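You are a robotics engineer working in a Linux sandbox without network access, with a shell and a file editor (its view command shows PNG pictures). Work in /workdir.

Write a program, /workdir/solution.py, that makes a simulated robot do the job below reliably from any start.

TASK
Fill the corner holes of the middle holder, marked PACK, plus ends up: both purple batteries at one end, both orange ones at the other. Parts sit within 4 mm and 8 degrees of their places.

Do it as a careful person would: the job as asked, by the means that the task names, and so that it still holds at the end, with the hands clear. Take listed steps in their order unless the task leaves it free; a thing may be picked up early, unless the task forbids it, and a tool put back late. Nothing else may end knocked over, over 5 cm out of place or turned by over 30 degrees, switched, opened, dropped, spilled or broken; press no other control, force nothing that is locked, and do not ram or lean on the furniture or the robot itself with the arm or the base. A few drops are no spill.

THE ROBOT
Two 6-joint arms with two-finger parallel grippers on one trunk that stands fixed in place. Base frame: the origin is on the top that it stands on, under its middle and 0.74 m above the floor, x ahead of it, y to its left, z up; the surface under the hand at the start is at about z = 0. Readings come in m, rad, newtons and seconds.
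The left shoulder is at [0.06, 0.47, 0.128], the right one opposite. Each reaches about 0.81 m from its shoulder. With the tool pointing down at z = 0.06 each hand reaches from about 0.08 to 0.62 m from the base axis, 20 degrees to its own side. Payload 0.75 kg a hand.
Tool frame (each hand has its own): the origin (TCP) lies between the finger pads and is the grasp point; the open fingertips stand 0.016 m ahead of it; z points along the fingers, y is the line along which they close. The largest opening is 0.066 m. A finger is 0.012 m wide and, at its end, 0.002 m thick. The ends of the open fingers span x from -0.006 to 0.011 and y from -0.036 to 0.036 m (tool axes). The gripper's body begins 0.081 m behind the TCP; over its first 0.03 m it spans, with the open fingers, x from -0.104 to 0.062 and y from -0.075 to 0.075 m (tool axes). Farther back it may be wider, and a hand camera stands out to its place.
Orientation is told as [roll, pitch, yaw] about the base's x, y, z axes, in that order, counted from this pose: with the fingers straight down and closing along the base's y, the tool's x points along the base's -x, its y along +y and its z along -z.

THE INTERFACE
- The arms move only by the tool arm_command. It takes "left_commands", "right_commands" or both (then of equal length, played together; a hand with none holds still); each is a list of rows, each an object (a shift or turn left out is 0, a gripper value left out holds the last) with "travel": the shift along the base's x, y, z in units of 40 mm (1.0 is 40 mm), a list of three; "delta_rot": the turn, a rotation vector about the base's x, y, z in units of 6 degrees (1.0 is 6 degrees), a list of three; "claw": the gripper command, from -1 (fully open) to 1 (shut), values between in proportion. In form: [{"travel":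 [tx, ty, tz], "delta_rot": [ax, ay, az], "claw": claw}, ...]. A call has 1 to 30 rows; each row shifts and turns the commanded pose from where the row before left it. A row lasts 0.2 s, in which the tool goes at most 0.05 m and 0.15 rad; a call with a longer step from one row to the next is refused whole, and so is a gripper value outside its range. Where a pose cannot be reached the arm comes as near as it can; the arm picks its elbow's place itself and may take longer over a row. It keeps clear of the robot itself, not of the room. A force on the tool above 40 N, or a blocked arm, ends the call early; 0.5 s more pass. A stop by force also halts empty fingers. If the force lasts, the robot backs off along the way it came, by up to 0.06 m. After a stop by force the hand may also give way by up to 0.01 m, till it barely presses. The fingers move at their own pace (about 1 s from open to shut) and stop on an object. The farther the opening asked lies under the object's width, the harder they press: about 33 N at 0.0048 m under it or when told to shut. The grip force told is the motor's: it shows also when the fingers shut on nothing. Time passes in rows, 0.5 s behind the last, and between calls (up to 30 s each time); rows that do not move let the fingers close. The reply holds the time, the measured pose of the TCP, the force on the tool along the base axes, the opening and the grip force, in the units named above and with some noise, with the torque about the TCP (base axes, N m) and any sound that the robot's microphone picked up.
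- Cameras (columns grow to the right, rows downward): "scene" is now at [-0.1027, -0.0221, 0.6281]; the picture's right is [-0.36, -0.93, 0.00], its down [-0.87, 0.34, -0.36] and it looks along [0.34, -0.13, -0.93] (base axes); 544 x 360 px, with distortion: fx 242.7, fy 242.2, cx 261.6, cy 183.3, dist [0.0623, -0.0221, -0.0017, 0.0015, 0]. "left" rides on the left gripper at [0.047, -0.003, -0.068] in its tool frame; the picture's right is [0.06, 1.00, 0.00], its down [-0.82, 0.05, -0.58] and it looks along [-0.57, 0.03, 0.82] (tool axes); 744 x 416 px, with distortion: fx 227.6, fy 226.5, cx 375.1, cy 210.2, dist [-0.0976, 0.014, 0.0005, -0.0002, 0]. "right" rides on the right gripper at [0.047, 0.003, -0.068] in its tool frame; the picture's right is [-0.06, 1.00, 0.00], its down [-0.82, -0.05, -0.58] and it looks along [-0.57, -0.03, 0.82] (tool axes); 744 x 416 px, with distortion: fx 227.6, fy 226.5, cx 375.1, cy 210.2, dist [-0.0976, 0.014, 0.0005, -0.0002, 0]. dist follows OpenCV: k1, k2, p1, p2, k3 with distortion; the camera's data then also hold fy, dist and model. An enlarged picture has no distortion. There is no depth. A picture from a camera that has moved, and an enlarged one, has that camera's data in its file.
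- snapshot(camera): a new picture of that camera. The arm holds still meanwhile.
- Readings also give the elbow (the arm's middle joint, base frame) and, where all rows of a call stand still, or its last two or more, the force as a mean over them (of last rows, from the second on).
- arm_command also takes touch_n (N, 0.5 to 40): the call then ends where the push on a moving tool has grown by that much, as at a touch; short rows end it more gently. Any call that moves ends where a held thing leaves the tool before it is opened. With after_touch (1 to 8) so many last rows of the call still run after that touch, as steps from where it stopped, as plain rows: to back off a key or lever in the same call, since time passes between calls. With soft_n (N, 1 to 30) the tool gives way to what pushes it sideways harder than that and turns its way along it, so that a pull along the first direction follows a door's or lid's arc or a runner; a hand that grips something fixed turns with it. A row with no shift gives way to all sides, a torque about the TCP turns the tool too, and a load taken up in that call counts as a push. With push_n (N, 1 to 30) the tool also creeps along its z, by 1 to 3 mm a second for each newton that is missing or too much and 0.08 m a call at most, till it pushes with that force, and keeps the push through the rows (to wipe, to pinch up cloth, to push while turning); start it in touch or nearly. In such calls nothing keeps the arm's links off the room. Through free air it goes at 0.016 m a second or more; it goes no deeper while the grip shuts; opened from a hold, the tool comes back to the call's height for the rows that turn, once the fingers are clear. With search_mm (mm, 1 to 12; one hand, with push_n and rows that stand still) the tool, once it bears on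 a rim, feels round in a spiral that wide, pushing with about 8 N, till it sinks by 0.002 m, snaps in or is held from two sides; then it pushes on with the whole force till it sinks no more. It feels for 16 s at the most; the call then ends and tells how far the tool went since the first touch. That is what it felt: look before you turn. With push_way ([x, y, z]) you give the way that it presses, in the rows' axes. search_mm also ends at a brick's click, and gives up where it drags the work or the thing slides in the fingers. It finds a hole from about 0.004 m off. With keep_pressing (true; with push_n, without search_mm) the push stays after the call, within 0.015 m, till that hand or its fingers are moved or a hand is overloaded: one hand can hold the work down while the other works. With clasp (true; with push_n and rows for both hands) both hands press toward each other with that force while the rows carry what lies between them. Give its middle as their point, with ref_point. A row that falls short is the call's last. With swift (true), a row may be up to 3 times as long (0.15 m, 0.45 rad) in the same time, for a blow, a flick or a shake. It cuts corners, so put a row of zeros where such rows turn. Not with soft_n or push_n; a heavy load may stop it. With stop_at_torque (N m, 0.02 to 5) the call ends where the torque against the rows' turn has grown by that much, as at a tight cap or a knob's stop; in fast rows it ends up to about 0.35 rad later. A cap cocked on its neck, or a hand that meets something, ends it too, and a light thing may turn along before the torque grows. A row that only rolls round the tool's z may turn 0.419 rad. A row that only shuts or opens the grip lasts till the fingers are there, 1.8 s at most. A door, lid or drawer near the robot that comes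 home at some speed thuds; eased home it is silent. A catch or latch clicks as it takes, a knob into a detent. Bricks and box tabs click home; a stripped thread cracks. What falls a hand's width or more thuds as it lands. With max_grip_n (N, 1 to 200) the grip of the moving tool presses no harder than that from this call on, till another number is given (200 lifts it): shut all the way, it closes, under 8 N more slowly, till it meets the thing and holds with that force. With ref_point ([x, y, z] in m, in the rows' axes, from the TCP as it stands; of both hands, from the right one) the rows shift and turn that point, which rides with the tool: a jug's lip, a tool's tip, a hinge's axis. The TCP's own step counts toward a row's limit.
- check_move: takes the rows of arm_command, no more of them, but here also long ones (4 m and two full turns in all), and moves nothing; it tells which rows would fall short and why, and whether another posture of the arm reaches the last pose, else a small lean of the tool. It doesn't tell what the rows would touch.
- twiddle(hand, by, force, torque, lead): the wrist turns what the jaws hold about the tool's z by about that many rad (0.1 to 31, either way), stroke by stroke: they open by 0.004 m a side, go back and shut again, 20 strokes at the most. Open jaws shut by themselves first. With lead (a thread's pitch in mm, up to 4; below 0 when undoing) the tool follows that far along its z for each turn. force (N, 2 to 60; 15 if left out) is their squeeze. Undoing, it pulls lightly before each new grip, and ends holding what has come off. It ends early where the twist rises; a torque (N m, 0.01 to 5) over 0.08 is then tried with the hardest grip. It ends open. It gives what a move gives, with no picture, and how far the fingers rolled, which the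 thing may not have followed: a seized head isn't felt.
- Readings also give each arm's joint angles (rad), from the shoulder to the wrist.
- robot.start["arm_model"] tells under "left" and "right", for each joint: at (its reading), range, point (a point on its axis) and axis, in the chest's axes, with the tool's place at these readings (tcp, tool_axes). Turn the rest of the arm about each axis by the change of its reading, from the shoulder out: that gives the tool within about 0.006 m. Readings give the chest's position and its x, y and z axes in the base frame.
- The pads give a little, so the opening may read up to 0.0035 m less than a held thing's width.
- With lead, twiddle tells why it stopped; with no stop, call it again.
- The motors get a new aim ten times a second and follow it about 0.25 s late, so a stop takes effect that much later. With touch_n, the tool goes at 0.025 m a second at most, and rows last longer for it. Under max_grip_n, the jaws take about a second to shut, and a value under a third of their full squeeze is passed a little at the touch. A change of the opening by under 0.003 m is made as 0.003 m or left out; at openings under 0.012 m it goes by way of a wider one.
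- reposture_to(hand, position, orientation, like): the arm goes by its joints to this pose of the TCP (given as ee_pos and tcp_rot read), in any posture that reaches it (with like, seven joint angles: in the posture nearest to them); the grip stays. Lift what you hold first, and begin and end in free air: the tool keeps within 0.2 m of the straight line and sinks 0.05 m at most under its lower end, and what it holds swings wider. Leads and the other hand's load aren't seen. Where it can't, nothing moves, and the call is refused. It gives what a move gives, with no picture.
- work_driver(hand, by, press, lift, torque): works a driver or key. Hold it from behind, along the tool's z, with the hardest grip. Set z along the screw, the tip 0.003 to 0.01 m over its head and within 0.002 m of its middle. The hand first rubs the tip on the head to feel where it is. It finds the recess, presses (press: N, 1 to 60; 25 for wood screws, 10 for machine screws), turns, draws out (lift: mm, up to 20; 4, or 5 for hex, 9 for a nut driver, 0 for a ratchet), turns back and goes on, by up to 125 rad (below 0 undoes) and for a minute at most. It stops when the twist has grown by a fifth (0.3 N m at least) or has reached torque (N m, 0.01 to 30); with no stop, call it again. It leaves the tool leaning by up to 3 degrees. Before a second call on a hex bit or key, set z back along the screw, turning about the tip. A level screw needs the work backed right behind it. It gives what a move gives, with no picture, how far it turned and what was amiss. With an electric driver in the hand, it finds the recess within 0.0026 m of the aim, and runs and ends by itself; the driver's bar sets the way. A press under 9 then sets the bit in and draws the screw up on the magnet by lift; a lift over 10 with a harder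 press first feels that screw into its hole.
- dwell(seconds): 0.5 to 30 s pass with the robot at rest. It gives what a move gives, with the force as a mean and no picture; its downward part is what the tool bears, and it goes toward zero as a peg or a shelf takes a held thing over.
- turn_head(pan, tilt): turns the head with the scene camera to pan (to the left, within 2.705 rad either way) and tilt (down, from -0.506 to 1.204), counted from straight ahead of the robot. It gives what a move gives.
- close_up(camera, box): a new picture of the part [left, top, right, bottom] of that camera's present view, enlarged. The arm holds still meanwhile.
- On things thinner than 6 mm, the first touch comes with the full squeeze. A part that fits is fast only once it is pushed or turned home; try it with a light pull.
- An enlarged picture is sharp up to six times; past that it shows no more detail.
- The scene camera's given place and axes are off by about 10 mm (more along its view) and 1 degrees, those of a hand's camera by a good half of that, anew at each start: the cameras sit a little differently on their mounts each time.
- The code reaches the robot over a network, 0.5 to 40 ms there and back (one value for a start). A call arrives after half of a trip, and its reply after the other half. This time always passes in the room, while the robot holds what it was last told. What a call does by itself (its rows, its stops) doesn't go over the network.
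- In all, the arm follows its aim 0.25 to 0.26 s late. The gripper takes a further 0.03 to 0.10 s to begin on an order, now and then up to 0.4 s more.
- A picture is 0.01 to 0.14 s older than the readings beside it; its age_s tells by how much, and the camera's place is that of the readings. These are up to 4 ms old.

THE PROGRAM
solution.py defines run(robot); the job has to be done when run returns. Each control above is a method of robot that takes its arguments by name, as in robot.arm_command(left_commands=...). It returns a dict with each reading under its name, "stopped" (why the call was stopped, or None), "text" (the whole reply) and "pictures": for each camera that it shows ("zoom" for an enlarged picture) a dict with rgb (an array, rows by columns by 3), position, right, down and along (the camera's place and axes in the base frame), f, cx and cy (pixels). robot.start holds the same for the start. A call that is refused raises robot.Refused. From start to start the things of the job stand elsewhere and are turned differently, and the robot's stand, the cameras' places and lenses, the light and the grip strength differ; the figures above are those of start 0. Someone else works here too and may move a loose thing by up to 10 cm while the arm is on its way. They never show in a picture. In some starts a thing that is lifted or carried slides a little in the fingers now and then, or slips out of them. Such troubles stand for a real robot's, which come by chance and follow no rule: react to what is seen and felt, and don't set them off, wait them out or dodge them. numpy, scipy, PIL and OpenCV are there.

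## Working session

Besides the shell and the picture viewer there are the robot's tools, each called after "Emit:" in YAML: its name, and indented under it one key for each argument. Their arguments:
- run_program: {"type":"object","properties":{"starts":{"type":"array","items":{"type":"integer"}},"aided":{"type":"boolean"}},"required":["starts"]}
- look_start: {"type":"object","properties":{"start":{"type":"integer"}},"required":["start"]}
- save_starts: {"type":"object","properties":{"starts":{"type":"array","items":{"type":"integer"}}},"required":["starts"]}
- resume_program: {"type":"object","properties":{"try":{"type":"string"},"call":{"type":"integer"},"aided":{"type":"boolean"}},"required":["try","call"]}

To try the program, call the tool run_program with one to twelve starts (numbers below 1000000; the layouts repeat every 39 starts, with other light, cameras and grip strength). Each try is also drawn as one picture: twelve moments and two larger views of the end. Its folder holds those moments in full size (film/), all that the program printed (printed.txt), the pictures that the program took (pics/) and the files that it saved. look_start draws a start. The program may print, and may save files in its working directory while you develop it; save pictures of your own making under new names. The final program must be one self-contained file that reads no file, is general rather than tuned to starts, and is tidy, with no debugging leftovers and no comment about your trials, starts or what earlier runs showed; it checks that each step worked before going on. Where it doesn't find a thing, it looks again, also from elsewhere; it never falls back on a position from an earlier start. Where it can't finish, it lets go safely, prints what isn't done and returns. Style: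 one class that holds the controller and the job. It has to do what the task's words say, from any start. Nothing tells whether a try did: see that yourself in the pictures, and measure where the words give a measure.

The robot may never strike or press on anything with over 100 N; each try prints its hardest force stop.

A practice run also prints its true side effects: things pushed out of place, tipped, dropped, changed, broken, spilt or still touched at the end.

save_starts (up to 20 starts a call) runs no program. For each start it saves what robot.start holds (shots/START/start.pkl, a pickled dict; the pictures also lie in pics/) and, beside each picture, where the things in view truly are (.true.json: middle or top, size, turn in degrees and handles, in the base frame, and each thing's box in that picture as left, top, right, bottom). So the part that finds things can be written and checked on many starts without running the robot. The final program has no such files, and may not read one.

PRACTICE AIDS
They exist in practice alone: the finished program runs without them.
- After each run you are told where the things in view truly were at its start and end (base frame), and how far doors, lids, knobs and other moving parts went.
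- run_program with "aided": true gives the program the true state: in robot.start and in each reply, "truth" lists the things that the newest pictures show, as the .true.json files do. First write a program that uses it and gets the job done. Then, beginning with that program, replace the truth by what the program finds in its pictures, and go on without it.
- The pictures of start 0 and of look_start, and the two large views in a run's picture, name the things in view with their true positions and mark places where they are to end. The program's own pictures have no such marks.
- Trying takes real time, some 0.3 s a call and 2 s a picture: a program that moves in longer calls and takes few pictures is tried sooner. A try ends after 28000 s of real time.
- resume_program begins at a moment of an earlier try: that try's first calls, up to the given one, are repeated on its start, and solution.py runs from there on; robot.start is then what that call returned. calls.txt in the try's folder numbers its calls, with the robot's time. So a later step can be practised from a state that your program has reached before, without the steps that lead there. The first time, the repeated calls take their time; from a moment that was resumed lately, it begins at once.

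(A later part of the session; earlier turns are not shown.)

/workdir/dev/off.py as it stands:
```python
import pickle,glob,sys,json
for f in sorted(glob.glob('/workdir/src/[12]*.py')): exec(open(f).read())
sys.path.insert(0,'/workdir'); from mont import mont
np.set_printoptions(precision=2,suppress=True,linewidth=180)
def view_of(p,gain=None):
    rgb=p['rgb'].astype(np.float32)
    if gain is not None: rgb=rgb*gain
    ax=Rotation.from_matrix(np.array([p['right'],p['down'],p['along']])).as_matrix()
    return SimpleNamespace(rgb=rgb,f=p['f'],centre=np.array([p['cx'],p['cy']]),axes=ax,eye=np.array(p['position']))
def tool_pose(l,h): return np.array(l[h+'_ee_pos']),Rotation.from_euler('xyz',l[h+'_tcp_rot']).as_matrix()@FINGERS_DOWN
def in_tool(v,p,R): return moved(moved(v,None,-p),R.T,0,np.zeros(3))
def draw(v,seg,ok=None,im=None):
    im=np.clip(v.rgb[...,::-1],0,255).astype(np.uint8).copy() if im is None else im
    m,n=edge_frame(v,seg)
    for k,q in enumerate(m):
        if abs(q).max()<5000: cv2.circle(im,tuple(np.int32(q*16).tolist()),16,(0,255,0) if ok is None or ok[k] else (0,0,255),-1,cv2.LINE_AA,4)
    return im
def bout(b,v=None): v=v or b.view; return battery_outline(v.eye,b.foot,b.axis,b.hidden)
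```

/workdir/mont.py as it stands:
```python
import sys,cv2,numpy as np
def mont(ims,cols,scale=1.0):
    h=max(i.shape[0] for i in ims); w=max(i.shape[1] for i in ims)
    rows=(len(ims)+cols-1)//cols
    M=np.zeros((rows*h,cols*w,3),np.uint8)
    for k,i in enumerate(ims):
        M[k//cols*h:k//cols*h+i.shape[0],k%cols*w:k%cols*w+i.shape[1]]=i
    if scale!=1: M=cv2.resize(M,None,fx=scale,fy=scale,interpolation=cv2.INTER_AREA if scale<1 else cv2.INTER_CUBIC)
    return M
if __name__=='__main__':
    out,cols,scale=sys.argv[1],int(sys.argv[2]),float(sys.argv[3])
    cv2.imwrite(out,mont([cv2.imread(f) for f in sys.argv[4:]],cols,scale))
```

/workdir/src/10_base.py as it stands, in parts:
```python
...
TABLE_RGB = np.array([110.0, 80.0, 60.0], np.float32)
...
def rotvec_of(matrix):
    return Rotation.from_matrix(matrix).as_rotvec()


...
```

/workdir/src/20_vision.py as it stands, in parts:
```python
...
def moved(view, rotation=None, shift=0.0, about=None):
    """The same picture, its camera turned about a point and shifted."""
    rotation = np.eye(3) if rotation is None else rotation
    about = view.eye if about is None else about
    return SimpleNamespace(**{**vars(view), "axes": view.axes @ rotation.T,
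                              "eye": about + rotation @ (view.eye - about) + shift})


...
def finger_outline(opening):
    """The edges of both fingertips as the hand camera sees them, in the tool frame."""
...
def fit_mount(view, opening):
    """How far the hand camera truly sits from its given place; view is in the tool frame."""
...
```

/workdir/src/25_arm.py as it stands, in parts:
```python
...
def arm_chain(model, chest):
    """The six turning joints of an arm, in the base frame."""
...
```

Emit:
run_program:
  starts: [0,5,6,10,13,19,25,8,15,22,30,36]
  aided: true

```text
start 0: the program ran to its end; ended at 15 s after 102 calls; force stops 0; side effects: none; picture: runs/014_start0/film.png
truly, at the start (base frame, m): purple battery middle [0.111, 0.032, 0.056], turned -70.0 degrees; purple battery middle [0.169, -0.264, 0.007], turned -119.0 degrees; orange battery middle [0.228, 0.146, 0.025], turned 41.0 degrees; orange battery middle [0.005, 0.11, 0.025], turned 47.0 degrees; small stock bin middle [0.5, 0.33, 0.035], turned -93.0 degrees; alkaline rack middle [0.131, -0.196, 0.015], turned -120.0 degrees; lithium rack middle [0.11, 0.31, 0.015], turned -90.0 degrees; small stock bin middle [0.5, 0.47, 0.035], turned -88.0 degrees; pack holder middle [0.11, 0.05, 0.015], turned -90.0 degrees
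truly, at the end (base frame, m): purple battery middle [0.111, 0.032, 0.056], turned -70.0 degrees; purple battery middle [0.169, -0.264, 0.007], turned -119.0 degrees; orange battery middle [0.228, 0.146, 0.025], turned 41.0 degrees; orange battery middle [0.005, 0.11, 0.025], turned 47.0 degrees; lithium rack middle [0.11, 0.31, 0.015], turned -90.0 degrees; pack holder middle [0.11, 0.05, 0.015], turned -90.0 degrees; small stock bin middle [0.5, 0.33, 0.035], turned -93.0 degrees; alkaline rack middle [0.131, -0.196, 0.015], turned -120.0 degrees; small stock bin middle [0.5, 0.47, 0.035], turned -88.0 degrees
0.07 left hand would fall short: row 2 (row 2: the arm would meet the robot's body; short by 0.003 m and 0.0 rad; no clear posture reaches the last pose from here; it does with the tool turned by [-0.262, -0.052, 0.0] rad about the base axes)
0.13 -170 0.06 0.06 every row is in reach
0.13 -170 0.14 0 every row is in reach
0.13 -170 0.12 0 every row is in reach
0.13 -170 0.1 0 every row is in reach
0.13 -170 0.08 0 every row is in reach
0.13 -170 0.06 0 left hand would fall short: row 2 (row 2: the arm would meet the robot's body; short by 0.019 m and 0.0 rad; no clear posture reaches the last pose from here; it does with the tool turned by [0.262, 0.052, 0.0] rad about the base axes)
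{'stopped': None, 'text': "left hand would fall short: row 2 (row 2: the arm would meet the robot's body; short by 0.019 m and 0.0 rad; no clear posture reaches the last pose from here; it does with the tool turned by [0.262, 0.052, 0.0] rad about the base axes)", 'left hand would fall short': "row 2 (row 2: the arm would meet the robot's body; short by 0.019 m and 0.0 rad; no clear posture reaches the last pose from here; it does with the tool turned by [0.262, 0.052, 0.0] rad about the base axes)", 'truth': [{'name': 'purple battery', 'centre': [0.111, 0.032, 0.056], 'size': [0.014, 0.014, 0.05], 'yaw': -70.0, 'tilt': 0, 'foot_top_z': [0.03, 0.081]}, {'name': 'purple battery', 'centre': [0.169, -0.264, 0.007], 'size': [0.014, 0.014, 0.05], 'yaw': -119.0, 'tilt': 90, 'foot_top_z': [-0.001, 0.015]}, {'name': 'orange battery', 'centre': [0.228, 0.146, 0.025], 'size': [0.014, 0.014, 0.05], 'yaw': 41.0, 'tilt': 0, 'foot_top_z': [0.0, 0.051]}, {'name': 'orange battery', 'centre': [0.005, 0.11, 0.025], 'size': [0.014, 0.014, 0.05], 'yaw': 47.0, 'tilt': 0, 'foot_top_z': [0.0, 0.051]}, {'name': 'lithium rack', 'centre': [0.11, 0.31, 0.015], 'size': [0.11, 0.075, 0.03], 'yaw': -90.0, 'tilt': 0, 'foot_top_z': [0.0, 0.03]}, {'name': 'pack holder', 'centre': [0.11, 0.05, 0.015], 'size': [0.11, 0.075, 0.03], 'yaw': -90.0, 'tilt': 0, 'foot_top_z': [0.0, 0.03]}, {'name': 'small stock bin', 'centre': [0.5, 0.33, 0.035], 'size': [0.1, 0.14, 0.07], 'yaw': -93.0, 'tilt': 0, 'foot_top_z': [0.0, 0.07]}, {'name': 'alkaline rack', 'centre': [0.131, -0.196, 0.015], 'size': [0.11, 0.075, 0.03], 'yaw': -120.0, 'tilt': 0, 'foot_top_z': [0.0, 0.03]}, {'name': 'small stock bin', 'centre': [0.5, 0.47, 0.035], 'size': [0.1, 0.14, 0.07], 'yaw': -88.0, 'tilt': 0, 'foot_top_z': [0.0, 0.07]}], 'pictures':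 {}}

start 5: the program ran to its end; ended at 12 s after 13 calls; force stops 0; side effects: none; picture: runs/014_start5/film.png
truly, at the start (base frame, m): purple battery middle [0.111, -0.068, 0.056], turned -70.0 degrees; purple battery middle [0.031, -0.143, 0.025], turned -96.0 degrees; orange battery middle [0.122, 0.313, 0.025], turned 141.0 degrees; orange battery middle [0.211, 0.277, 0.028], turned -174.0 degrees; lithium rack middle [0.229, 0.225, 0.015], turned -52.0 degrees; small stock bin middle [0.5, 0.37, 0.035], turned -88.0 degrees; small stock bin middle [0.5, 0.23, 0.035], turned -93.0 degrees; alkaline rack middle [0.11, -0.31, 0.015], turned -90.0 degrees
truly, at the end (base frame, m): purple battery middle [0.111, -0.068, 0.056], turned -70.0 degrees; purple battery middle [0.031, -0.143, 0.025], turned -96.0 degrees; orange battery middle [0.122, 0.313, 0.025], turned 141.0 degrees; orange battery middle [0.211, 0.277, 0.028], turned -174.0 degrees; small stock bin middle [0.5, 0.37, 0.035], turned -88.0 degrees; lithium rack middle [0.229, 0.225, 0.015], turned -52.0 degrees; alkaline rack middle [0.11, -0.31, 0.015], turned -90.0 degrees; small stock bin middle [0.5, 0.23, 0.035], turned -93.0 degrees
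True
True
dict_keys(['stopped', 'text', 't', 'left_ee_pos', 'left_tcp_rot', 'left_ft_force', 'left_wrist_torque', 'left_gripper_width', 'left_grip_force', 'left_joint angles', 'left_elbow', 'right_ee_pos', 'right_tcp_rot', 'right_ft_force', 'right_wrist_torque', 'right_gripper_width', 'right_grip_force', 'right_joint angles', 'right_elbow', 'chest position', 'chest axes', 'head pan, tilt', 'truth', 'pictures']) dict_keys([])
[(847.3, array([773.3, 366.8]), array([-0.1 , -0.  ,  0.63])), (844.2, array([241.5, 367.3]), array([-0.1 , -0.  ,  0.63])), (850.1, array([-281.7,  366.5]), array([-0.1 , -0.  ,  0.63])), (845.5, array([772.7,   9.8]), array([-0.1 , -0.  ,  0.63])), (843.3, array([241.6,   9.7]), array([-0.1 , -0.  ,  0.63])), (849.0, array([-280.6,    9.6]), array([-0.1 , -0.  ,  0.63]))]

start 6: the program ran to its end; ended at 12 s after 13 calls; force stops 0; side effects: none; picture: runs/014_start6/film.png
truly, at the start (base frame, m): purple battery middle [0.111, -0.068, 0.056], turned -70.0 degrees; purple battery middle [0.006, -0.145, 0.025], turned 55.0 degrees; orange battery middle [0.031, 0.158, 0.025], turned -132.0 degrees; orange battery middle [0.025, -0.083, 0.025], turned 13.0 degrees; small stock bin middle [0.5, 0.37, 0.035], turned -88.0 degrees; alkaline rack middle [0.11, -0.31, 0.015], turned -90.0 degrees; small stock bin middle [0.5, 0.23, 0.035], turned -93.0 degrees
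truly, at the end (base frame, m): purple battery middle [0.111, -0.068, 0.056], turned -70.0 degrees; purple battery middle [0.006, -0.145, 0.025], turned 55.0 degrees; orange battery middle [0.031, 0.158, 0.025], turned -132.0 degrees; orange battery middle [0.025, -0.083, 0.025], turned 13.0 degrees; small stock bin middle [0.5, 0.37, 0.035], turned -88.0 degrees; alkaline rack middle [0.11, -0.31, 0.015], turned -90.0 degrees; small stock bin middle [0.5, 0.23, 0.035], turned -93.0 degrees; lithium rack middle [0.11, 0.21, 0.015], turned -90.0 degrees
True
True
dict_keys(['stopped', 'text', 't', 'left_ee_pos', 'left_tcp_rot', 'left_ft_force', 'left_wrist_torque', 'left_gripper_width', 'left_grip_force', 'left_joint angles', 'left_elbow', 'right_ee_pos', 'right_tcp_rot', 'right_ft_force', 'right_wrist_torque', 'right_gripper_width', 'right_grip_force', 'right_joint angles', 'right_elbow', 'chest position', 'chest axes', 'head pan, tilt', 'truth', 'pictures']) dict_keys([])
[(705.4, array([772.8, 366.5]), array([-0.1 , -0.  ,  0.63])), (701.2, array([241.8, 366.9]), array([-0.1 , -0.  ,  0.63])), (708.9, array([-286.7,  366.4]), array([-0.1 , -0.  ,  0.63])), (704.1, array([772.7,   9.6]), array([-0.1 , -0.  ,  0.63])), (701.2, array([241.8,   9.8]), array([-0.1 , -0.  ,  0.63])), (707.4, array([-285.1,    9.7]), array([-0.1 , -0.  ,  0.63]))]

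start 10: the program ran to its end; ended at 9 s after 13 calls; force stops 0; side effects: none; picture: runs/014_start10/film.png
truly, at the start (base frame, m): purple battery middle [0.111, -0.068, 0.056], turned -70.0 degrees; purple battery middle [0.248, -0.064, 0.025], turned 3.0 degrees; orange battery middle [0.167, 0.128, 0.025], turned -79.0 degrees; orange battery middle [0.159, 0.09, 0.025], turned 176.0 degrees; small stock bin middle [0.5, 0.23, 0.035], turned -93.0 degrees; pack holder middle [0.11, -0.05, 0.015], turned -90.0 degrees; lithium rack middle [0.11, 0.21, 0.015], turned -90.0 degrees; alkaline rack middle [0.11, -0.31, 0.015], turned -90.0 degrees; small stock bin middle [0.5, 0.37, 0.035], turned -88.0 degrees
truly, at the end (base frame, m): purple battery middle [0.111, -0.068, 0.056], turned -70.0 degrees; purple battery middle [0.248, -0.064, 0.025], turned 3.0 degrees; orange battery middle [0.167, 0.128, 0.025], turned -79.0 degrees; orange battery middle [0.159, 0.09, 0.025], turned 176.0 degrees; small stock bin middle [0.5, 0.37, 0.035], turned -88.0 degrees; alkaline rack middle [0.11, -0.31, 0.015], turned -90.0 degrees; small stock bin middle [0.5, 0.23, 0.035], turned -93.0 degrees; lithium rack middle [0.11, 0.21, 0.015], turned -90.0 degrees
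False
True
dict_keys(['stopped', 'text', 't', 'left_ee_pos', 'left_tcp_rot', 'left_ft_force', 'left_wrist_torque', 'left_gripper_width', 'left_grip_force', 'left_joint angles', 'left_elbow', 'right_ee_pos', 'right_tcp_rot', 'right_ft_force', 'right_wrist_torque', 'right_gripper_width', 'right_grip_force', 'right_joint angles', 'right_elbow', 'chest position', 'chest axes', 'head pan, tilt', 'truth', 'pictures']) dict_keys([])
[(775.6, array([773. , 366.8]), array([-0.1 , -0.  ,  0.63])), (771.8, array([241.6, 367.2]), array([-0.1 , -0.  ,  0.63])), (778.2, array([-283.9,  366.5]), array([-0.1 , -0.  ,  0.63])), (773.5, array([772.1,   9.8]), array([-0.1 , -0.  ,  0.63])), (771.0, array([241.7,   9.8]), array([-0.1 , -0.  ,  0.63])), (777.2, array([-282.8,    9.7]), array([-0.1 , -0.  ,  0.63]))]

start 13: the program ran to its end; ended at 12 s after 13 calls; force stops 0; side effects: none; picture: runs/014_start13/film.png
truly, at the start (base frame, m): purple battery middle [0.111, -0.068, 0.056], turned -70.0 degrees; purple battery middle [0.048, -0.22, 0.025], turned -98.0 degrees; orange battery middle [0.3, 0.162, 0.025], turned -43.0 degrees; orange battery middle [0.039, -0.085, 0.025], turned -63.0 degrees; small stock bin middle [0.5, 0.37, 0.035], turned -88.0 degrees; small stock bin middle [0.5, 0.23, 0.035], turned -93.0 degrees; alkaline rack middle [0.11, -0.31, 0.015], turned -90.0 degrees
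truly, at the end (base frame, m): purple battery middle [0.111, -0.068, 0.056], turned -70.0 degrees; purple battery middle [0.048, -0.22, 0.025], turned -98.0 degrees; orange battery middle [0.3, 0.162, 0.025], turned -43.0 degrees; orange battery middle [0.039, -0.085, 0.025], turned -63.0 degrees; small stock bin middle [0.5, 0.37, 0.035], turned -88.0 degrees; alkaline rack middle [0.11, -0.31, 0.015], turned -90.0 degrees; small stock bin middle [0.5, 0.23, 0.035], turned -93.0 degrees; lithium rack middle [0.11, 0.21, 0.015], turned -90.0 degrees
True
True
dict_keys(['stopped', 'text', 't', 'left_ee_pos', 'left_tcp_rot', 'left_ft_force', 'left_wrist_torque', 'left_gripper_width', 'left_grip_force', 'left_joint angles', 'left_elbow', 'right_ee_pos', 'right_tcp_rot', 'right_ft_force', 'right_wrist_torque', 'right_gripper_width', 'right_grip_force', 'right_joint angles', 'right_elbow', 'chest position', 'chest axes', 'head pan, tilt', 'truth', 'pictures']) dict_keys([])
[(702.6, array([773.1, 366.5]), array([-0.1 , -0.  ,  0.63])), (698.6, array([241.8, 367. ]), array([-0.1 , -0.  ,  0.63])), (705.5, array([-286.7,  366.4]), array([-0.1 , -0.  ,  0.63])), (701.2, array([772.9,   9.6]), array([-0.1 , -0.  ,  0.63])), (697.9, array([241.8,   9.8]), array([-0.1 , -0.  ,  0.63])), (704.1, array([-285.1,    9.7]), array([-0.1 , -0.  ,  0.63]))]

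start 19: the program ran to its end; ended at 12 s after 13 calls; force stops 0; side effects: none; picture: runs/014_start19/film.png
truly, at the start (base frame, m): purple battery middle [0.111, -0.068, 0.056], turned -70.0 degrees; purple battery middle [0.219, -0.028, 0.025], turned -171.0 degrees; orange battery middle [0.027, 0.277, 0.025], turned -33.0 degrees; orange battery middle [0.066, 0.342, 0.025], turned 23.0 degrees; small stock bin middle [0.5, 0.37, 0.035], turned -88.0 degrees; lithium rack middle [0.11, 0.21, 0.015], turned -90.0 degrees; alkaline rack middle [0.11, -0.31, 0.015], turned -90.0 degrees; small stock bin middle [0.5, 0.23, 0.035], turned -93.0 degrees
truly, at the end (base frame, m): purple battery middle [0.111, -0.068, 0.056], turned -70.0 degrees; purple battery middle [0.219, -0.028, 0.025], turned -171.0 degrees; orange battery middle [0.027, 0.277, 0.025], turned -33.0 degrees; orange battery middle [0.066, 0.342, 0.025], turned 23.0 degrees; small stock bin middle [0.5, 0.37, 0.035], turned -88.0 degrees; alkaline rack middle [0.11, -0.31, 0.015], turned -90.0 degrees; small stock bin middle [0.5, 0.23, 0.035], turned -93.0 degrees; lithium rack middle [0.11, 0.21, 0.015], turned -90.0 degrees
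True
True
dict_keys(['stopped', 'text', 't', 'left_ee_pos', 'left_tcp_rot', 'left_ft_force', 'left_wrist_torque', 'left_gripper_width', 'left_grip_force', 'left_joint angles', 'left_elbow', 'right_ee_pos', 'right_tcp_rot', 'right_ft_force', 'right_wrist_torque', 'right_gripper_width', 'right_grip_force', 'right_joint angles', 'right_elbow', 'chest position', 'chest axes', 'head pan, tilt', 'truth', 'pictures']) dict_keys([])
[(645.3, array([774.1, 366.5]), array([-0.1 , -0.  ,  0.63])), (640.6, array([241.9, 366.8]), array([-0.1 , -0.  ,  0.63])), (648.4, array([-290.1,  366.2]), array([-0.1 , -0.  ,  0.63])), (643.5, array([774.7,   9.7]), array([-0.1 , -0.  ,  0.63])), (640.0, array([242. ,   9.9]), array([-0.1 , -0.  ,  0.63])), (647.1, array([-291.1,    9.5]), array([-0.1 , -0.  ,  0.63]))]

start 25: the program ran to its end; ended at 12 s after 13 calls; force stops 0; side effects: none; picture: runs/014_start25/film.png
truly, at the start (base frame, m): purple battery middle [0.111, 0.032, 0.056], turned -70.0 degrees; purple battery middle [0.031, -0.103, 0.025], turned -167.0 degrees; orange battery middle [0.312, 0.342, 0.025], turned 101.0 degrees; orange battery middle [0.034, 0.228, 0.028], turned 112.0 degrees; small stock bin middle [0.5, 0.47, 0.035], turned -88.0 degrees; small stock bin middle [0.5, 0.33, 0.035], turned -93.0 degrees; alkaline rack middle [0.11, -0.21, 0.015], turned -90.0 degrees
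truly, at the end (base frame, m): purple battery middle [0.111, 0.032, 0.056], turned -70.0 degrees; purple battery middle [0.031, -0.103, 0.025], turned -167.0 degrees; orange battery middle [0.312, 0.342, 0.025], turned 101.0 degrees; orange battery middle [0.034, 0.228, 0.028], turned 112.0 degrees; small stock bin middle [0.5, 0.47, 0.035], turned -88.0 degrees; small stock bin middle [0.5, 0.33, 0.035], turned -93.0 degrees; alkaline rack middle [0.11, -0.21, 0.015], turned -90.0 degrees; lithium rack middle [0.007, 0.269, 0.015], turned -103.0 degrees
False
True
dict_keys(['stopped', 'text', 't', 'left_ee_pos', 'left_tcp_rot', 'left_ft_force', 'left_wrist_torque', 'left_gripper_width', 'left_grip_force', 'left_joint angles', 'left_elbow', 'right_ee_pos', 'right_tcp_rot', 'right_ft_force', 'right_wrist_torque', 'right_gripper_width', 'right_grip_force', 'right_joint angles', 'right_elbow', 'chest position', 'chest axes', 'head pan, tilt', 'truth', 'pictures']) dict_keys([])
[(766.2, array([773. , 366.8]), array([-0.1 ,  0.  ,  0.63])), (762.5, array([241.6, 367.1]), array([-0.1 ,  0.  ,  0.63])), (769.4, array([-284.5,  366.6]), array([-0.1 ,  0.  ,  0.63])), (764.2, array([772.1,   9.8]), array([-0.1 ,  0.  ,  0.63])), (761.6, array([241.7,   9.8]), array([-0.1 ,  0.  ,  0.63])), (767.8, array([-282.8,    9.7]), array([-0.1 ,  0.  ,  0.63]))]

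start 8: the program ran to its end; ended at 10 s after 13 calls; force stops 0; side effects: none; picture: runs/014_start8/film.png
truly, at the start (base frame, m): purple battery middle [0.111, 0.032, 0.056], turned -70.0 degrees; purple battery middle [0.029, -0.269, 0.025], turned 46.0 degrees; orange battery middle [0.037, 0.13, 0.025], turned -106.0 degrees; orange battery middle [0.208, 0.134, 0.025], turned -142.0 degrees; small stock bin middle [0.5, 0.33, 0.035], turned -93.0 degrees; pack holder middle [0.11, 0.05, 0.015], turned -90.0 degrees; alkaline rack middle [0.11, -0.21, 0.015], turned -90.0 degrees; lithium rack middle [0.11, 0.31, 0.015], turned -90.0 degrees; small stock bin middle [0.5, 0.47, 0.035], turned -88.0 degrees
truly, at the end (base frame, m): purple battery middle [0.111, 0.032, 0.056], turned -70.0 degrees; purple battery middle [0.029, -0.269, 0.025], turned 46.0 degrees; orange battery middle [0.037, 0.13, 0.025], turned -106.0 degrees; orange battery middle [0.208, 0.134, 0.025], turned -142.0 degrees; small stock bin middle [0.5, 0.47, 0.035], turned -88.0 degrees; small stock bin middle [0.5, 0.33, 0.035], turned -93.0 degrees; lithium rack middle [0.11, 0.31, 0.015], turned -90.0 degrees; alkaline rack middle [0.11, -0.21, 0.015], turned -90.0 degrees
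True
True
dict_keys(['stopped', 'text', 't', 'left_ee_pos', 'left_tcp_rot', 'left_ft_force', 'left_wrist_torque', 'left_gripper_width', 'left_grip_force', 'left_joint angles', 'left_elbow', 'right_ee_pos', 'right_tcp_rot', 'right_ft_force', 'right_wrist_torque', 'right_gripper_width', 'right_grip_force', 'right_joint angles', 'right_elbow', 'chest position', 'chest axes', 'head pan, tilt', 'truth', 'pictures']) dict_keys([])
[(821.1, array([773. , 366.8]), array([-0.1 ,  0.  ,  0.63])), (818.0, array([241.7, 367.3]), array([-0.1 ,  0.  ,  0.63])), (823.9, array([-282.3,  366.5]), array([-0.1 ,  0.  ,  0.63])), (819.4, array([772.4,   9.8]), array([-0.1 ,  0.  ,  0.63])), (816.7, array([241.7,   9.7]), array([-0.1 ,  0.  ,  0.63])), (822.8, array([-281.1,    9.6]), array([-0.1 ,  0.  ,  0.63]))]

start 15: the program ran to its end; ended at 10 s after 13 calls; force stops 0; side effects: none; picture: runs/014_start15/film.png
truly, at the start (base frame, m): purple battery middle [0.111, 0.032, 0.056], turned -70.0 degrees; purple battery middle [0.188, -0.225, 0.025], turned -176.0 degrees; orange battery middle [0.211, 0.325, 0.025], turned -142.0 degrees; orange battery middle [0.182, 0.068, 0.025], turned -110.0 degrees; small stock bin middle [0.5, 0.33, 0.035], turned -93.0 degrees; pack holder middle [0.11, 0.05, 0.015], turned -90.0 degrees; small stock bin middle [0.5, 0.47, 0.035], turned -88.0 degrees; alkaline rack middle [0.11, -0.21, 0.015], turned -90.0 degrees; lithium rack middle [0.11, 0.31, 0.015], turned -90.0 degrees
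truly, at the end (base frame, m): purple battery middle [0.111, 0.032, 0.056], turned -70.0 degrees; purple battery middle [0.188, -0.225, 0.025], turned -176.0 degrees; orange battery middle [0.211, 0.325, 0.025], turned -142.0 degrees; orange battery middle [0.182, 0.068, 0.025], turned -110.0 degrees; small stock bin middle [0.5, 0.47, 0.035], turned -88.0 degrees; small stock bin middle [0.5, 0.33, 0.035], turned -93.0 degrees; lithium rack middle [0.11, 0.31, 0.015], turned -90.0 degrees; alkaline rack middle [0.11, -0.21, 0.015], turned -90.0 degrees
True
True
dict_keys(['stopped', 'text', 't', 'left_ee_pos', 'left_tcp_rot', 'left_ft_force', 'left_wrist_torque', 'left_gripper_width', 'left_grip_force', 'left_joint angles', 'left_elbow', 'right_ee_pos', 'right_tcp_rot', 'right_ft_force', 'right_wrist_torque', 'right_gripper_width', 'right_grip_force', 'right_joint angles', 'right_elbow', 'chest position', 'chest axes', 'head pan, tilt', 'truth', 'pictures']) dict_keys([])
[(758.2, array([773.2, 366.8]), array([-0.1 ,  0.  ,  0.63])), (753.9, array([241.6, 367.1]), array([-0.1 ,  0.  ,  0.63])), (761.3, array([-285.1,  366.6]), array([-0.1 ,  0.  ,  0.63])), (755.6, array([772. ,   9.8]), array([-0.1 ,  0.  ,  0.63])), (753.6, array([241.6,   9.8]), array([-0.1 ,  0.  ,  0.63])), (759.7, array([-283.4,    9.7]), array([-0.1 , -0.  ,  0.63]))]

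start 22: the program ran to its end; ended at 12 s after 13 calls; force stops 0; side effects: none; picture: runs/014_start22/film.png
truly, at the start (base frame, m): purple battery middle [0.111, 0.032, 0.056], turned -70.0 degrees; purple battery middle [0.227, 0.035, 0.025], turned 88.0 degrees; orange battery middle [0.136, 0.152, 0.025], turned -105.0 degrees; orange battery middle [0.205, 0.435, 0.025], turned 30.0 degrees; small stock bin middle [0.5, 0.47, 0.035], turned -88.0 degrees; small stock bin middle [0.5, 0.33, 0.035], turned -93.0 degrees; lithium rack middle [0.11, 0.31, 0.015], turned -90.0 degrees; alkaline rack middle [0.11, -0.21, 0.015], turned -90.0 degrees
truly, at the end (base frame, m): purple battery middle [0.111, 0.032, 0.056], turned -70.0 degrees; purple battery middle [0.227, 0.035, 0.025], turned 88.0 degrees; orange battery middle [0.136, 0.152, 0.025], turned -105.0 degrees; orange battery middle [0.205, 0.435, 0.025], turned 30.0 degrees; small stock bin middle [0.5, 0.47, 0.035], turned -88.0 degrees; small stock bin middle [0.5, 0.33, 0.035], turned -93.0 degrees; lithium rack middle [0.11, 0.31, 0.015], turned -90.0 degrees; alkaline rack middle [0.11, -0.21, 0.015], turned -90.0 degrees
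True
True
dict_keys(['stopped', 'text', 't', 'left_ee_pos', 'left_tcp_rot', 'left_ft_force', 'left_wrist_torque', 'left_gripper_width', 'left_grip_force', 'left_joint angles', 'left_elbow', 'right_ee_pos', 'right_tcp_rot', 'right_ft_force', 'right_wrist_torque', 'right_gripper_width', 'right_grip_force', 'right_joint angles', 'right_elbow', 'chest position', 'chest axes', 'head pan, tilt', 'truth', 'pictures']) dict_keys([])
[(777.8, array([772.8, 366.8]), array([-0.1 ,  0.  ,  0.63])), (774.2, array([241.7, 367.3]), array([-0.1 ,  0.  ,  0.63])), (781.0, array([-283.9,  366.5]), array([-0.1 ,  0.  ,  0.63])), (775.8, array([771.9,   9.8]), array([-0.1 ,  0.  ,  0.63])), (773.2, array([241.7,   9.8]), array([-0.1 ,  0.  ,  0.63])), (779.4, array([-282.3,    9.6]), array([-0.1 , -0.  ,  0.63]))]

start 30: the program ran to its end; ended at 9 s after 13 calls; force stops 0; side effects: none; picture: runs/014_start30/film.png
truly, at the start (base frame, m): purple battery middle [0.111, -0.068, 0.056], turned -70.0 degrees; purple battery middle [0.086, -0.178, 0.025], turned 34.0 degrees; orange battery middle [0.199, -0.018, 0.025], turned -29.0 degrees; orange battery middle [0.229, 0.161, 0.025], turned -153.0 degrees; small stock bin middle [0.5, 0.23, 0.035], turned -93.0 degrees; alkaline rack middle [0.11, -0.31, 0.015], turned -90.0 degrees; pack holder middle [0.11, -0.05, 0.015], turned -90.0 degrees; lithium rack middle [0.11, 0.21, 0.015], turned -90.0 degrees; small stock bin middle [0.5, 0.37, 0.035], turned -88.0 degrees
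truly, at the end (base frame, m): purple battery middle [0.111, -0.068, 0.056], turned -70.0 degrees; purple battery middle [0.086, -0.178, 0.025], turned 34.0 degrees; orange battery middle [0.199, -0.018, 0.025], turned -29.0 degrees; orange battery middle [0.229, 0.161, 0.025], turned -153.0 degrees; small stock bin middle [0.5, 0.37, 0.035], turned -88.0 degrees; alkaline rack middle [0.11, -0.31, 0.015], turned -90.0 degrees; small stock bin middle [0.5, 0.23, 0.035], turned -93.0 degrees; lithium rack middle [0.11, 0.21, 0.015], turned -90.0 degrees
True
True
dict_keys(['stopped', 'text', 't', 'left_ee_pos', 'left_tcp_rot', 'left_ft_force', 'left_wrist_torque', 'left_gripper_width', 'left_grip_force', 'left_joint angles', 'left_elbow', 'right_ee_pos', 'right_tcp_rot', 'right_ft_force', 'right_wrist_torque', 'right_gripper_width', 'right_grip_force', 'right_joint angles', 'right_elbow', 'chest position', 'chest axes', 'head pan, tilt', 'truth', 'pictures']) dict_keys([])
[(778.6, array([772.8, 366.8]), array([-0.1 , -0.  ,  0.63])), (775.2, array([241.6, 367.2]), array([-0.1 , -0.  ,  0.63])), (781.7, array([-283.9,  366.5]), array([-0.1 , -0.  ,  0.63])), (776.4, array([771.9,   9.8]), array([-0.1 , -0.  ,  0.63])), (774.3, array([241.7,   9.8]), array([-0.1 , -0.  ,  0.63])), (780.1, array([-282.3,    9.6]), array([-0.1 , -0.  ,  0.63]))]

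start 36: the program ran to its end; ended at 12 s after 13 calls; force stops 0; side effects: none; picture: runs/014_start36/film.png
truly, at the start (base frame, m): purple battery middle [0.111, 0.032, 0.056], turned -70.0 degrees; purple battery middle [0.103, -0.12, 0.025], turned -18.0 degrees; orange battery middle [0.069, 0.174, 0.025], turned -166.0 degrees; orange battery middle [0.188, 0.152, 0.025], turned 78.0 degrees; small stock bin middle [0.5, 0.33, 0.035], turned -93.0 degrees; small stock bin middle [0.5, 0.47, 0.035], turned -88.0 degrees; lithium rack middle [0.11, 0.31, 0.015], turned -90.0 degrees; alkaline rack middle [0.11, -0.21, 0.015], turned -90.0 degrees
truly, at the end (base frame, m): purple battery middle [0.111, 0.032, 0.056], turned -70.0 degrees; purple battery middle [0.103, -0.12, 0.025], turned -18.0 degrees; orange battery middle [0.069, 0.174, 0.025], turned -166.0 degrees; orange battery middle [0.188, 0.152, 0.025], turned 78.0 degrees; small stock bin middle [0.5, 0.47, 0.035], turned -88.0 degrees; small stock bin middle [0.5, 0.33, 0.035], turned -93.0 degrees; lithium rack middle [0.11, 0.31, 0.015], turned -90.0 degrees; alkaline rack middle [0.11, -0.21, 0.015], turned -90.0 degrees
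True
True
dict_keys(['stopped', 'text', 't', 'left_ee_pos', 'left_tcp_rot', 'left_ft_force', 'left_wrist_torque', 'left_gripper_width', 'left_grip_force', 'left_joint angles', 'left_elbow', 'right_ee_pos', 'right_tcp_rot', 'right_ft_force', 'right_wrist_torque', 'right_gripper_width', 'right_grip_force', 'right_joint angles', 'right_elbow', 'chest position', 'chest axes', 'head pan, tilt', 'truth', 'pictures']) dict_keys([])
[(853.0, array([773. , 366.8]), array([-0.1 , -0.  ,  0.63])), (850.5, array([241.5, 367.3]), array([-0.1 , -0.  ,  0.63])), (856.4, array([-281.7,  366.5]), array([-0.1 , -0.  ,  0.63])), (851.2, array([772.3,   9.8]), array([-0.1 , -0.  ,  0.63])), (849.0, array([241.6,   9.7]), array([-0.1 , -0.  ,  0.63])), (855.3, array([-280.6,    9.6]), array([-0.1 , -0.  ,  0.63]))]
```

```bash
cd /workdir; grep -E '^0\.(05|13) ' runs/014_start0/printed.txt | sed -E 's/left hand would fall short: //; s/; no clear.*//; s/every row is in reach/ok/; s/row . \(row .: //; s/the arm would meet the robot.s body; short by/BODY/; s/ and 0.0 rad//' | awk '{k=$1" "$2; if(k!=p){printf "\n%s: ",k;p=k}; $1="";$2=""; printf "%s |",$0}'; echo; ls runs/014_start10/pics; python3 mont.py /tmp/m.png 2 0.7 runs/014_start10/pics/00[2-5]_zoom.png runs/014_start25/pics/00[2-5]_zoom.png
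```

```text
0.05 0:   0.0 0.16 ok |  0.0 0.13 ok |  0 0.11 ok |  0 0.09 BODY 0.028 m |  0 0.07 BODY 0.053 m |  0.06 0.06 ok |  0.14 0 ok |  0.12 0 ok |  0.1 0 ok |  0.08 0 ok |  0.06 0 BODY 0.01 m |
0.05 90:   0.0 0.16 joint 6 at its end (1 is at the shoulder); short by 0.077 m and 0.017 rad; another posture of the arm reaches the last pose) |  0.0 0.13 joint 6 at its end (1 is at the shoulder); short by 0.078 m and 0.017 rad; another posture of the arm reaches the last pose) |  0 0.11 joint 6 at its end (1 is at the shoulder); short by 0.083 m; another posture of the arm reaches the last pose) |  0 0.09 joint 6 at its end (1 is at the shoulder); short by 0.085 m; another posture of the arm reaches the last pose) |  0 0.07 joint 6 at its end (1 is at the shoulder); short by 0.086 m |  0.06 0.06 joint 6 at its end (1 is at the shoulder); short by 0.025 m and 0.017 rad |  0.14 0 ok |  0.12 0 ok |  0.1 0 ok |  0.08 0 joint 6 at its end (1 is at the shoulder); short by 0.011 m |  0.06 0 BODY 0.032 m |
0.05 -90:   0.0 0.16 ok |  0.0 0.13 ok |  0 0.11 BODY 0.021 m |  0 0.09 BODY 0.025 m |  0 0.07 BODY 0.022 m |  0.06 0.06 ok |  0.14 0 ok |  0.12 0 ok |  0.1 0 ok |  0.08 0 BODY 0.011 m |  0.06 0 BODY 0.033 m |
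0.05 -170:   0.0 0.16 ok |  0.0 0.13 ok |  0 0.11 ok |  0 0.09 BODY 0.023 m |  0 0.07 BODY 0.041 m |  0.06 0.06 BODY 0.018 m; another posture of the arm reaches the last pose) |  0.14 0 ok |  0.12 0 ok |  0.1 0 BODY 0.006 m |  0.08 0 BODY 0.027 m |  0.06 0 BODY 0.046 m |
0.13 0:   0.0 0.16 ok |  0.0 0.13 ok |  0 0.11 ok |  0 0.09 ok |  0 0.07 BODY 0.017 m |  0.06 0.06 ok |  0.14 0 ok |  0.12 0 ok |  0.1 0 ok |  0.08 0 ok |  0.06 0 ok |
0.13 90:   0.0 0.16 joint 6 at its end (1 is at the shoulder); short by 0.081 m; another posture of the arm reaches the last pose) |  0.0 0.13 joint 6 at its end (1 is at the shoulder); short by 0.083 m; another posture of the arm reaches the last pose) |  0 0.11 joint 6 at its end (1 is at the shoulder); short by 0.085 m; another posture of the arm reaches the last pose) |  0 0.09 joint 6 at its end (1 is at the shoulder); short by 0.086 m; another posture of the arm reaches the last pose) |  0 0.07 joint 6 at its end (1 is at the shoulder); short by 0.086 m; another posture of the arm reaches the last pose) |  0.06 0.06 joint 6 at its end (1 is at the shoulder); short by 0.026 m and 0.017 rad |  0.14 0 ok |  0.12 0 ok |  0.1 0 ok |  0.08 0 joint 6 at its end (1 is at the shoulder); short by 0.011 m |  0.06 0 joint 6 at its end (1 is at the shoulder); short by 0.031 m and 0.017 rad |
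0.13 -90:   0.0 0.16 ok |  0.0 0.13 ok |  0 0.11 ok |  0 0.09 ok |  0 0.07 ok |  0.06 0.06 ok |  0.14 0 ok |  0.12 0 ok |  0.1 0 ok |  0.08 0 ok |  0.06 0 ok |
0.13 -170:   0.0 0.16 ok |  0.0 0.13 ok |  0 0.11 ok |  0 0.09 ok |  0 0.07 BODY 0.003 m |  0.06 0.06 ok |  0.14 0 ok |  0.12 0 ok |  0.1 0 ok |  0.08 0 ok |  0.06 0 BODY 0.019 m |
000_left.json
000_left.png
000_right.json
000_right.png
000_scene.json
000_scene.png
002_zoom.json
002_zoom.png
004_zoom.json
004_zoom.png
009_zoom.json
009_zoom.png
010_zoom.json
010_zoom.png
011_zoom.json
011_zoom.png
012_zoom.json
012_zoom.png
013_zoom.json
013_zoom.png
014_zoom.json
014_zoom.png
```

View /tmp/m.png

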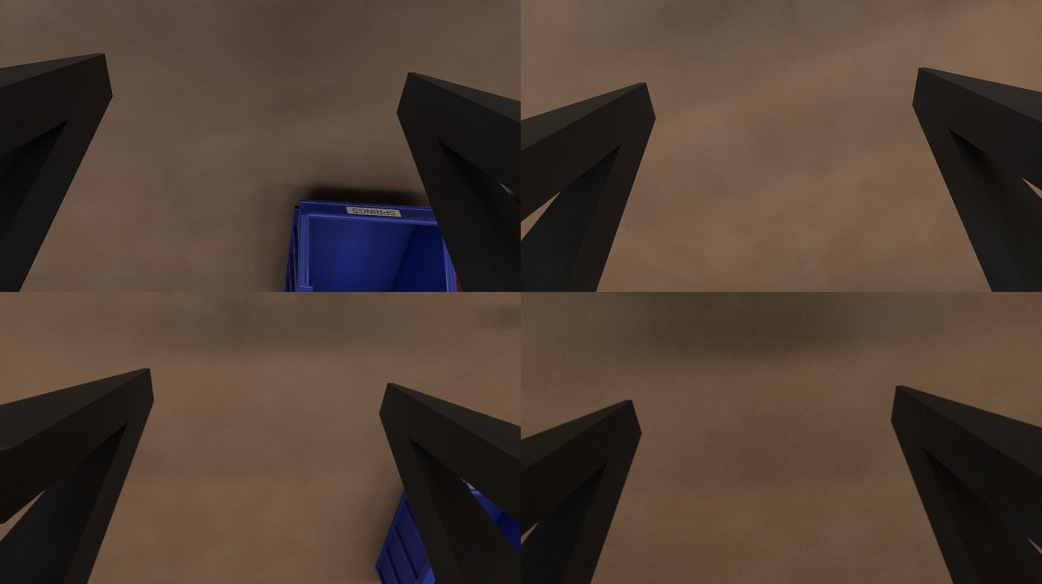

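```bash
cd /workdir; cat >> dev/off.py <<'E'
def load_view(png,balance=False):
    j=json.load(open(png[:-4]+'.json')); j['rgb']=cv2.imread(png)[...,::-1]
    v=view_of(j)
    if balance: v.rgb*=TABLE_RGB/np.median(v.rgb.reshape(-1,3)[::7],axis=0)
    return v
def given_mount(start,name):
    s=pickle.load(open(f'/workdir/shots/{start}/start.pkl','rb'))
    arm=arm_chain(s['arm_model'][name],np.array(s['chest position'])); p=s['pictures'][name]
    cam=Rotation.from_matrix([p[k] for k in ("right","down","along")]).as_matrix()
    return arm.tool.T@(p['position']-arm.tcp),cam@arm.tool
E
cat > dev/t3.py <<'E'
exec(open('/workdir/dev/off.py').read())
ims=[]
for st in [0, 5, 6, 10, 13, 19, 25, 8, 15, 22, 30, 36]:
    for name,n in (('left',2),('right',4)):
        v=load_view(f'/workdir/runs/014_start{st}/pics/00{n}_zoom.png',True); v.eye,v.axes=given_mount(st,name)
        spin,shift,share=fit_mount(v,0.066)
        print(st,name,shift*1e3,np.degrees(rotvec_of(spin)@v.axes[2]).round(2),round(share,2))
        if share<0.9: ims.append(draw(moved(v,spin,shift),finger_outline(0.066)))
if ims: cv2.imwrite('/tmp/m.png',mont(ims,2))
E
python3 dev/t3.py
```

```text
0 left [-8.54  4.93 -5.65] -0.03 1.0
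0 right [-9.99 -5.38  7.85] 0.44 0.99
5 left [ 5.93 -4.14 -5.11] -0.76 1.0
5 right [-10.12   3.15   5.19] -0.01 1.0
6 left [ 3.57 -3.69 -2.17] -1.61 0.78Traceback (most recent call last):
  File "/workdir/dev/t3.py", line 5, in <module>
    v=load_view(f'/workdir/runs/014_start{st}/pics/00{n}_zoom.png',True); v.eye,v.axes=given_mount(st,name)
  File "<string>", line 20, in load_view
FileNotFoundError: [Errno 2] No such file or directory: '/workdir/runs/014_start6/pics/004_zoom.json'
```

View /tmp/m.png

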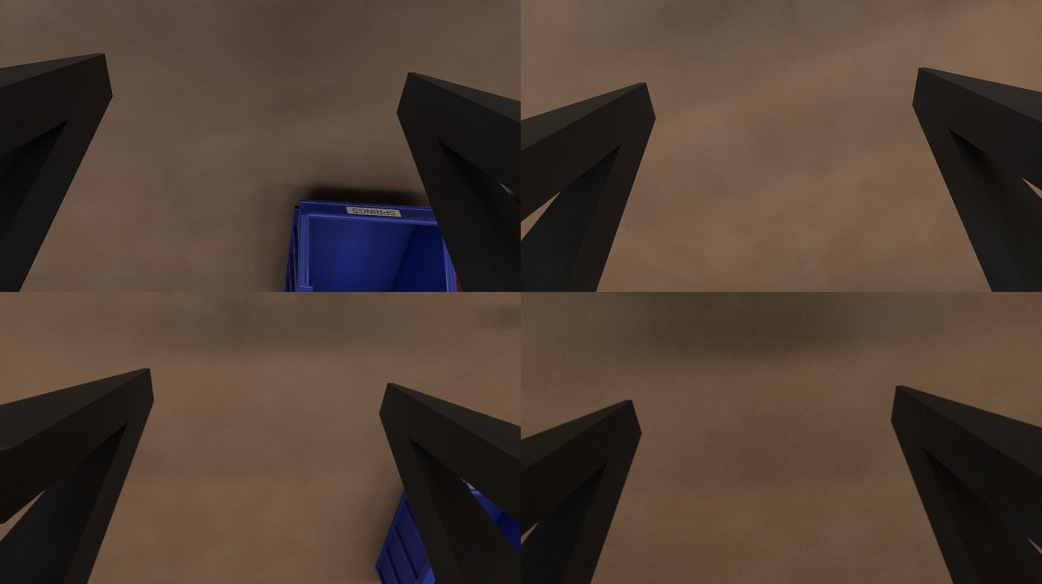

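```bash
cd /workdir; sed -i "s#load_view(f'/workdir/runs/014_start{st}/pics/00{n}_zoom.png',True)#load_view(sorted(glob.glob(f'/workdir/runs/014_start{st}/pics/*_zoom.png'))[n//2-1],True)#" dev/t3.py; python3 dev/t3.py
```

```text
0 left [-8.54  4.93 -5.65] -0.03 1.0
0 right [-9.99 -5.38  7.85] 0.44 0.99
5 left [ 5.93 -4.14 -5.11] -0.76 1.0
5 right [-10.12   3.15   5.19] -0.01 1.0
6 left [ 3.57 -3.69 -2.17] -1.61 0.78
6 right [-10.17   1.57   0.79] -0.49 1.0
10 left [-9.91  3.3  -1.34] 0.47 0.51
10 right [-5.82 -1.29 -2.  ] -0.08 1.0
13 left [ 1.41  3.63 -5.42] 0.19 1.0
13 right [ 6.42  1.7  -9.07] -0.33 1.0
19 left [-0.9   0.61 -4.98] 0.12 0.99
19 right [-5.08 -0.09 -3.38] -0.22 1.0
25 left [-3.25 -4.99 -1.68] -1.56 0.63
25 right [ 0.22  3.34 -0.8 ] -0.03 1.0
8 left [-10.58   3.39   6.76] -0.1 1.0
8 right [-5.58  1.26 -4.79] -0.26 0.99
15 left [-1.47  1.16 -0.11] -0.35 1.0
15 right [ 0.05 -2.27  4.8 ] 0.17 1.0
22 left [-3.49  3.87 12.64] 0.19 0.99
22 right [-5.93 -5.25  1.63] -0.42 1.0
30 left [ 0.53  4.06 -4.7 ] 0.22 0.99
30 right [-5.54  2.42 -2.98] -0.08 1.0
36 left [-6.54  1.65  0.21] 0.19 0.99
36 right [ 0.28  5.83 -3.62] 0.23 1.0
```

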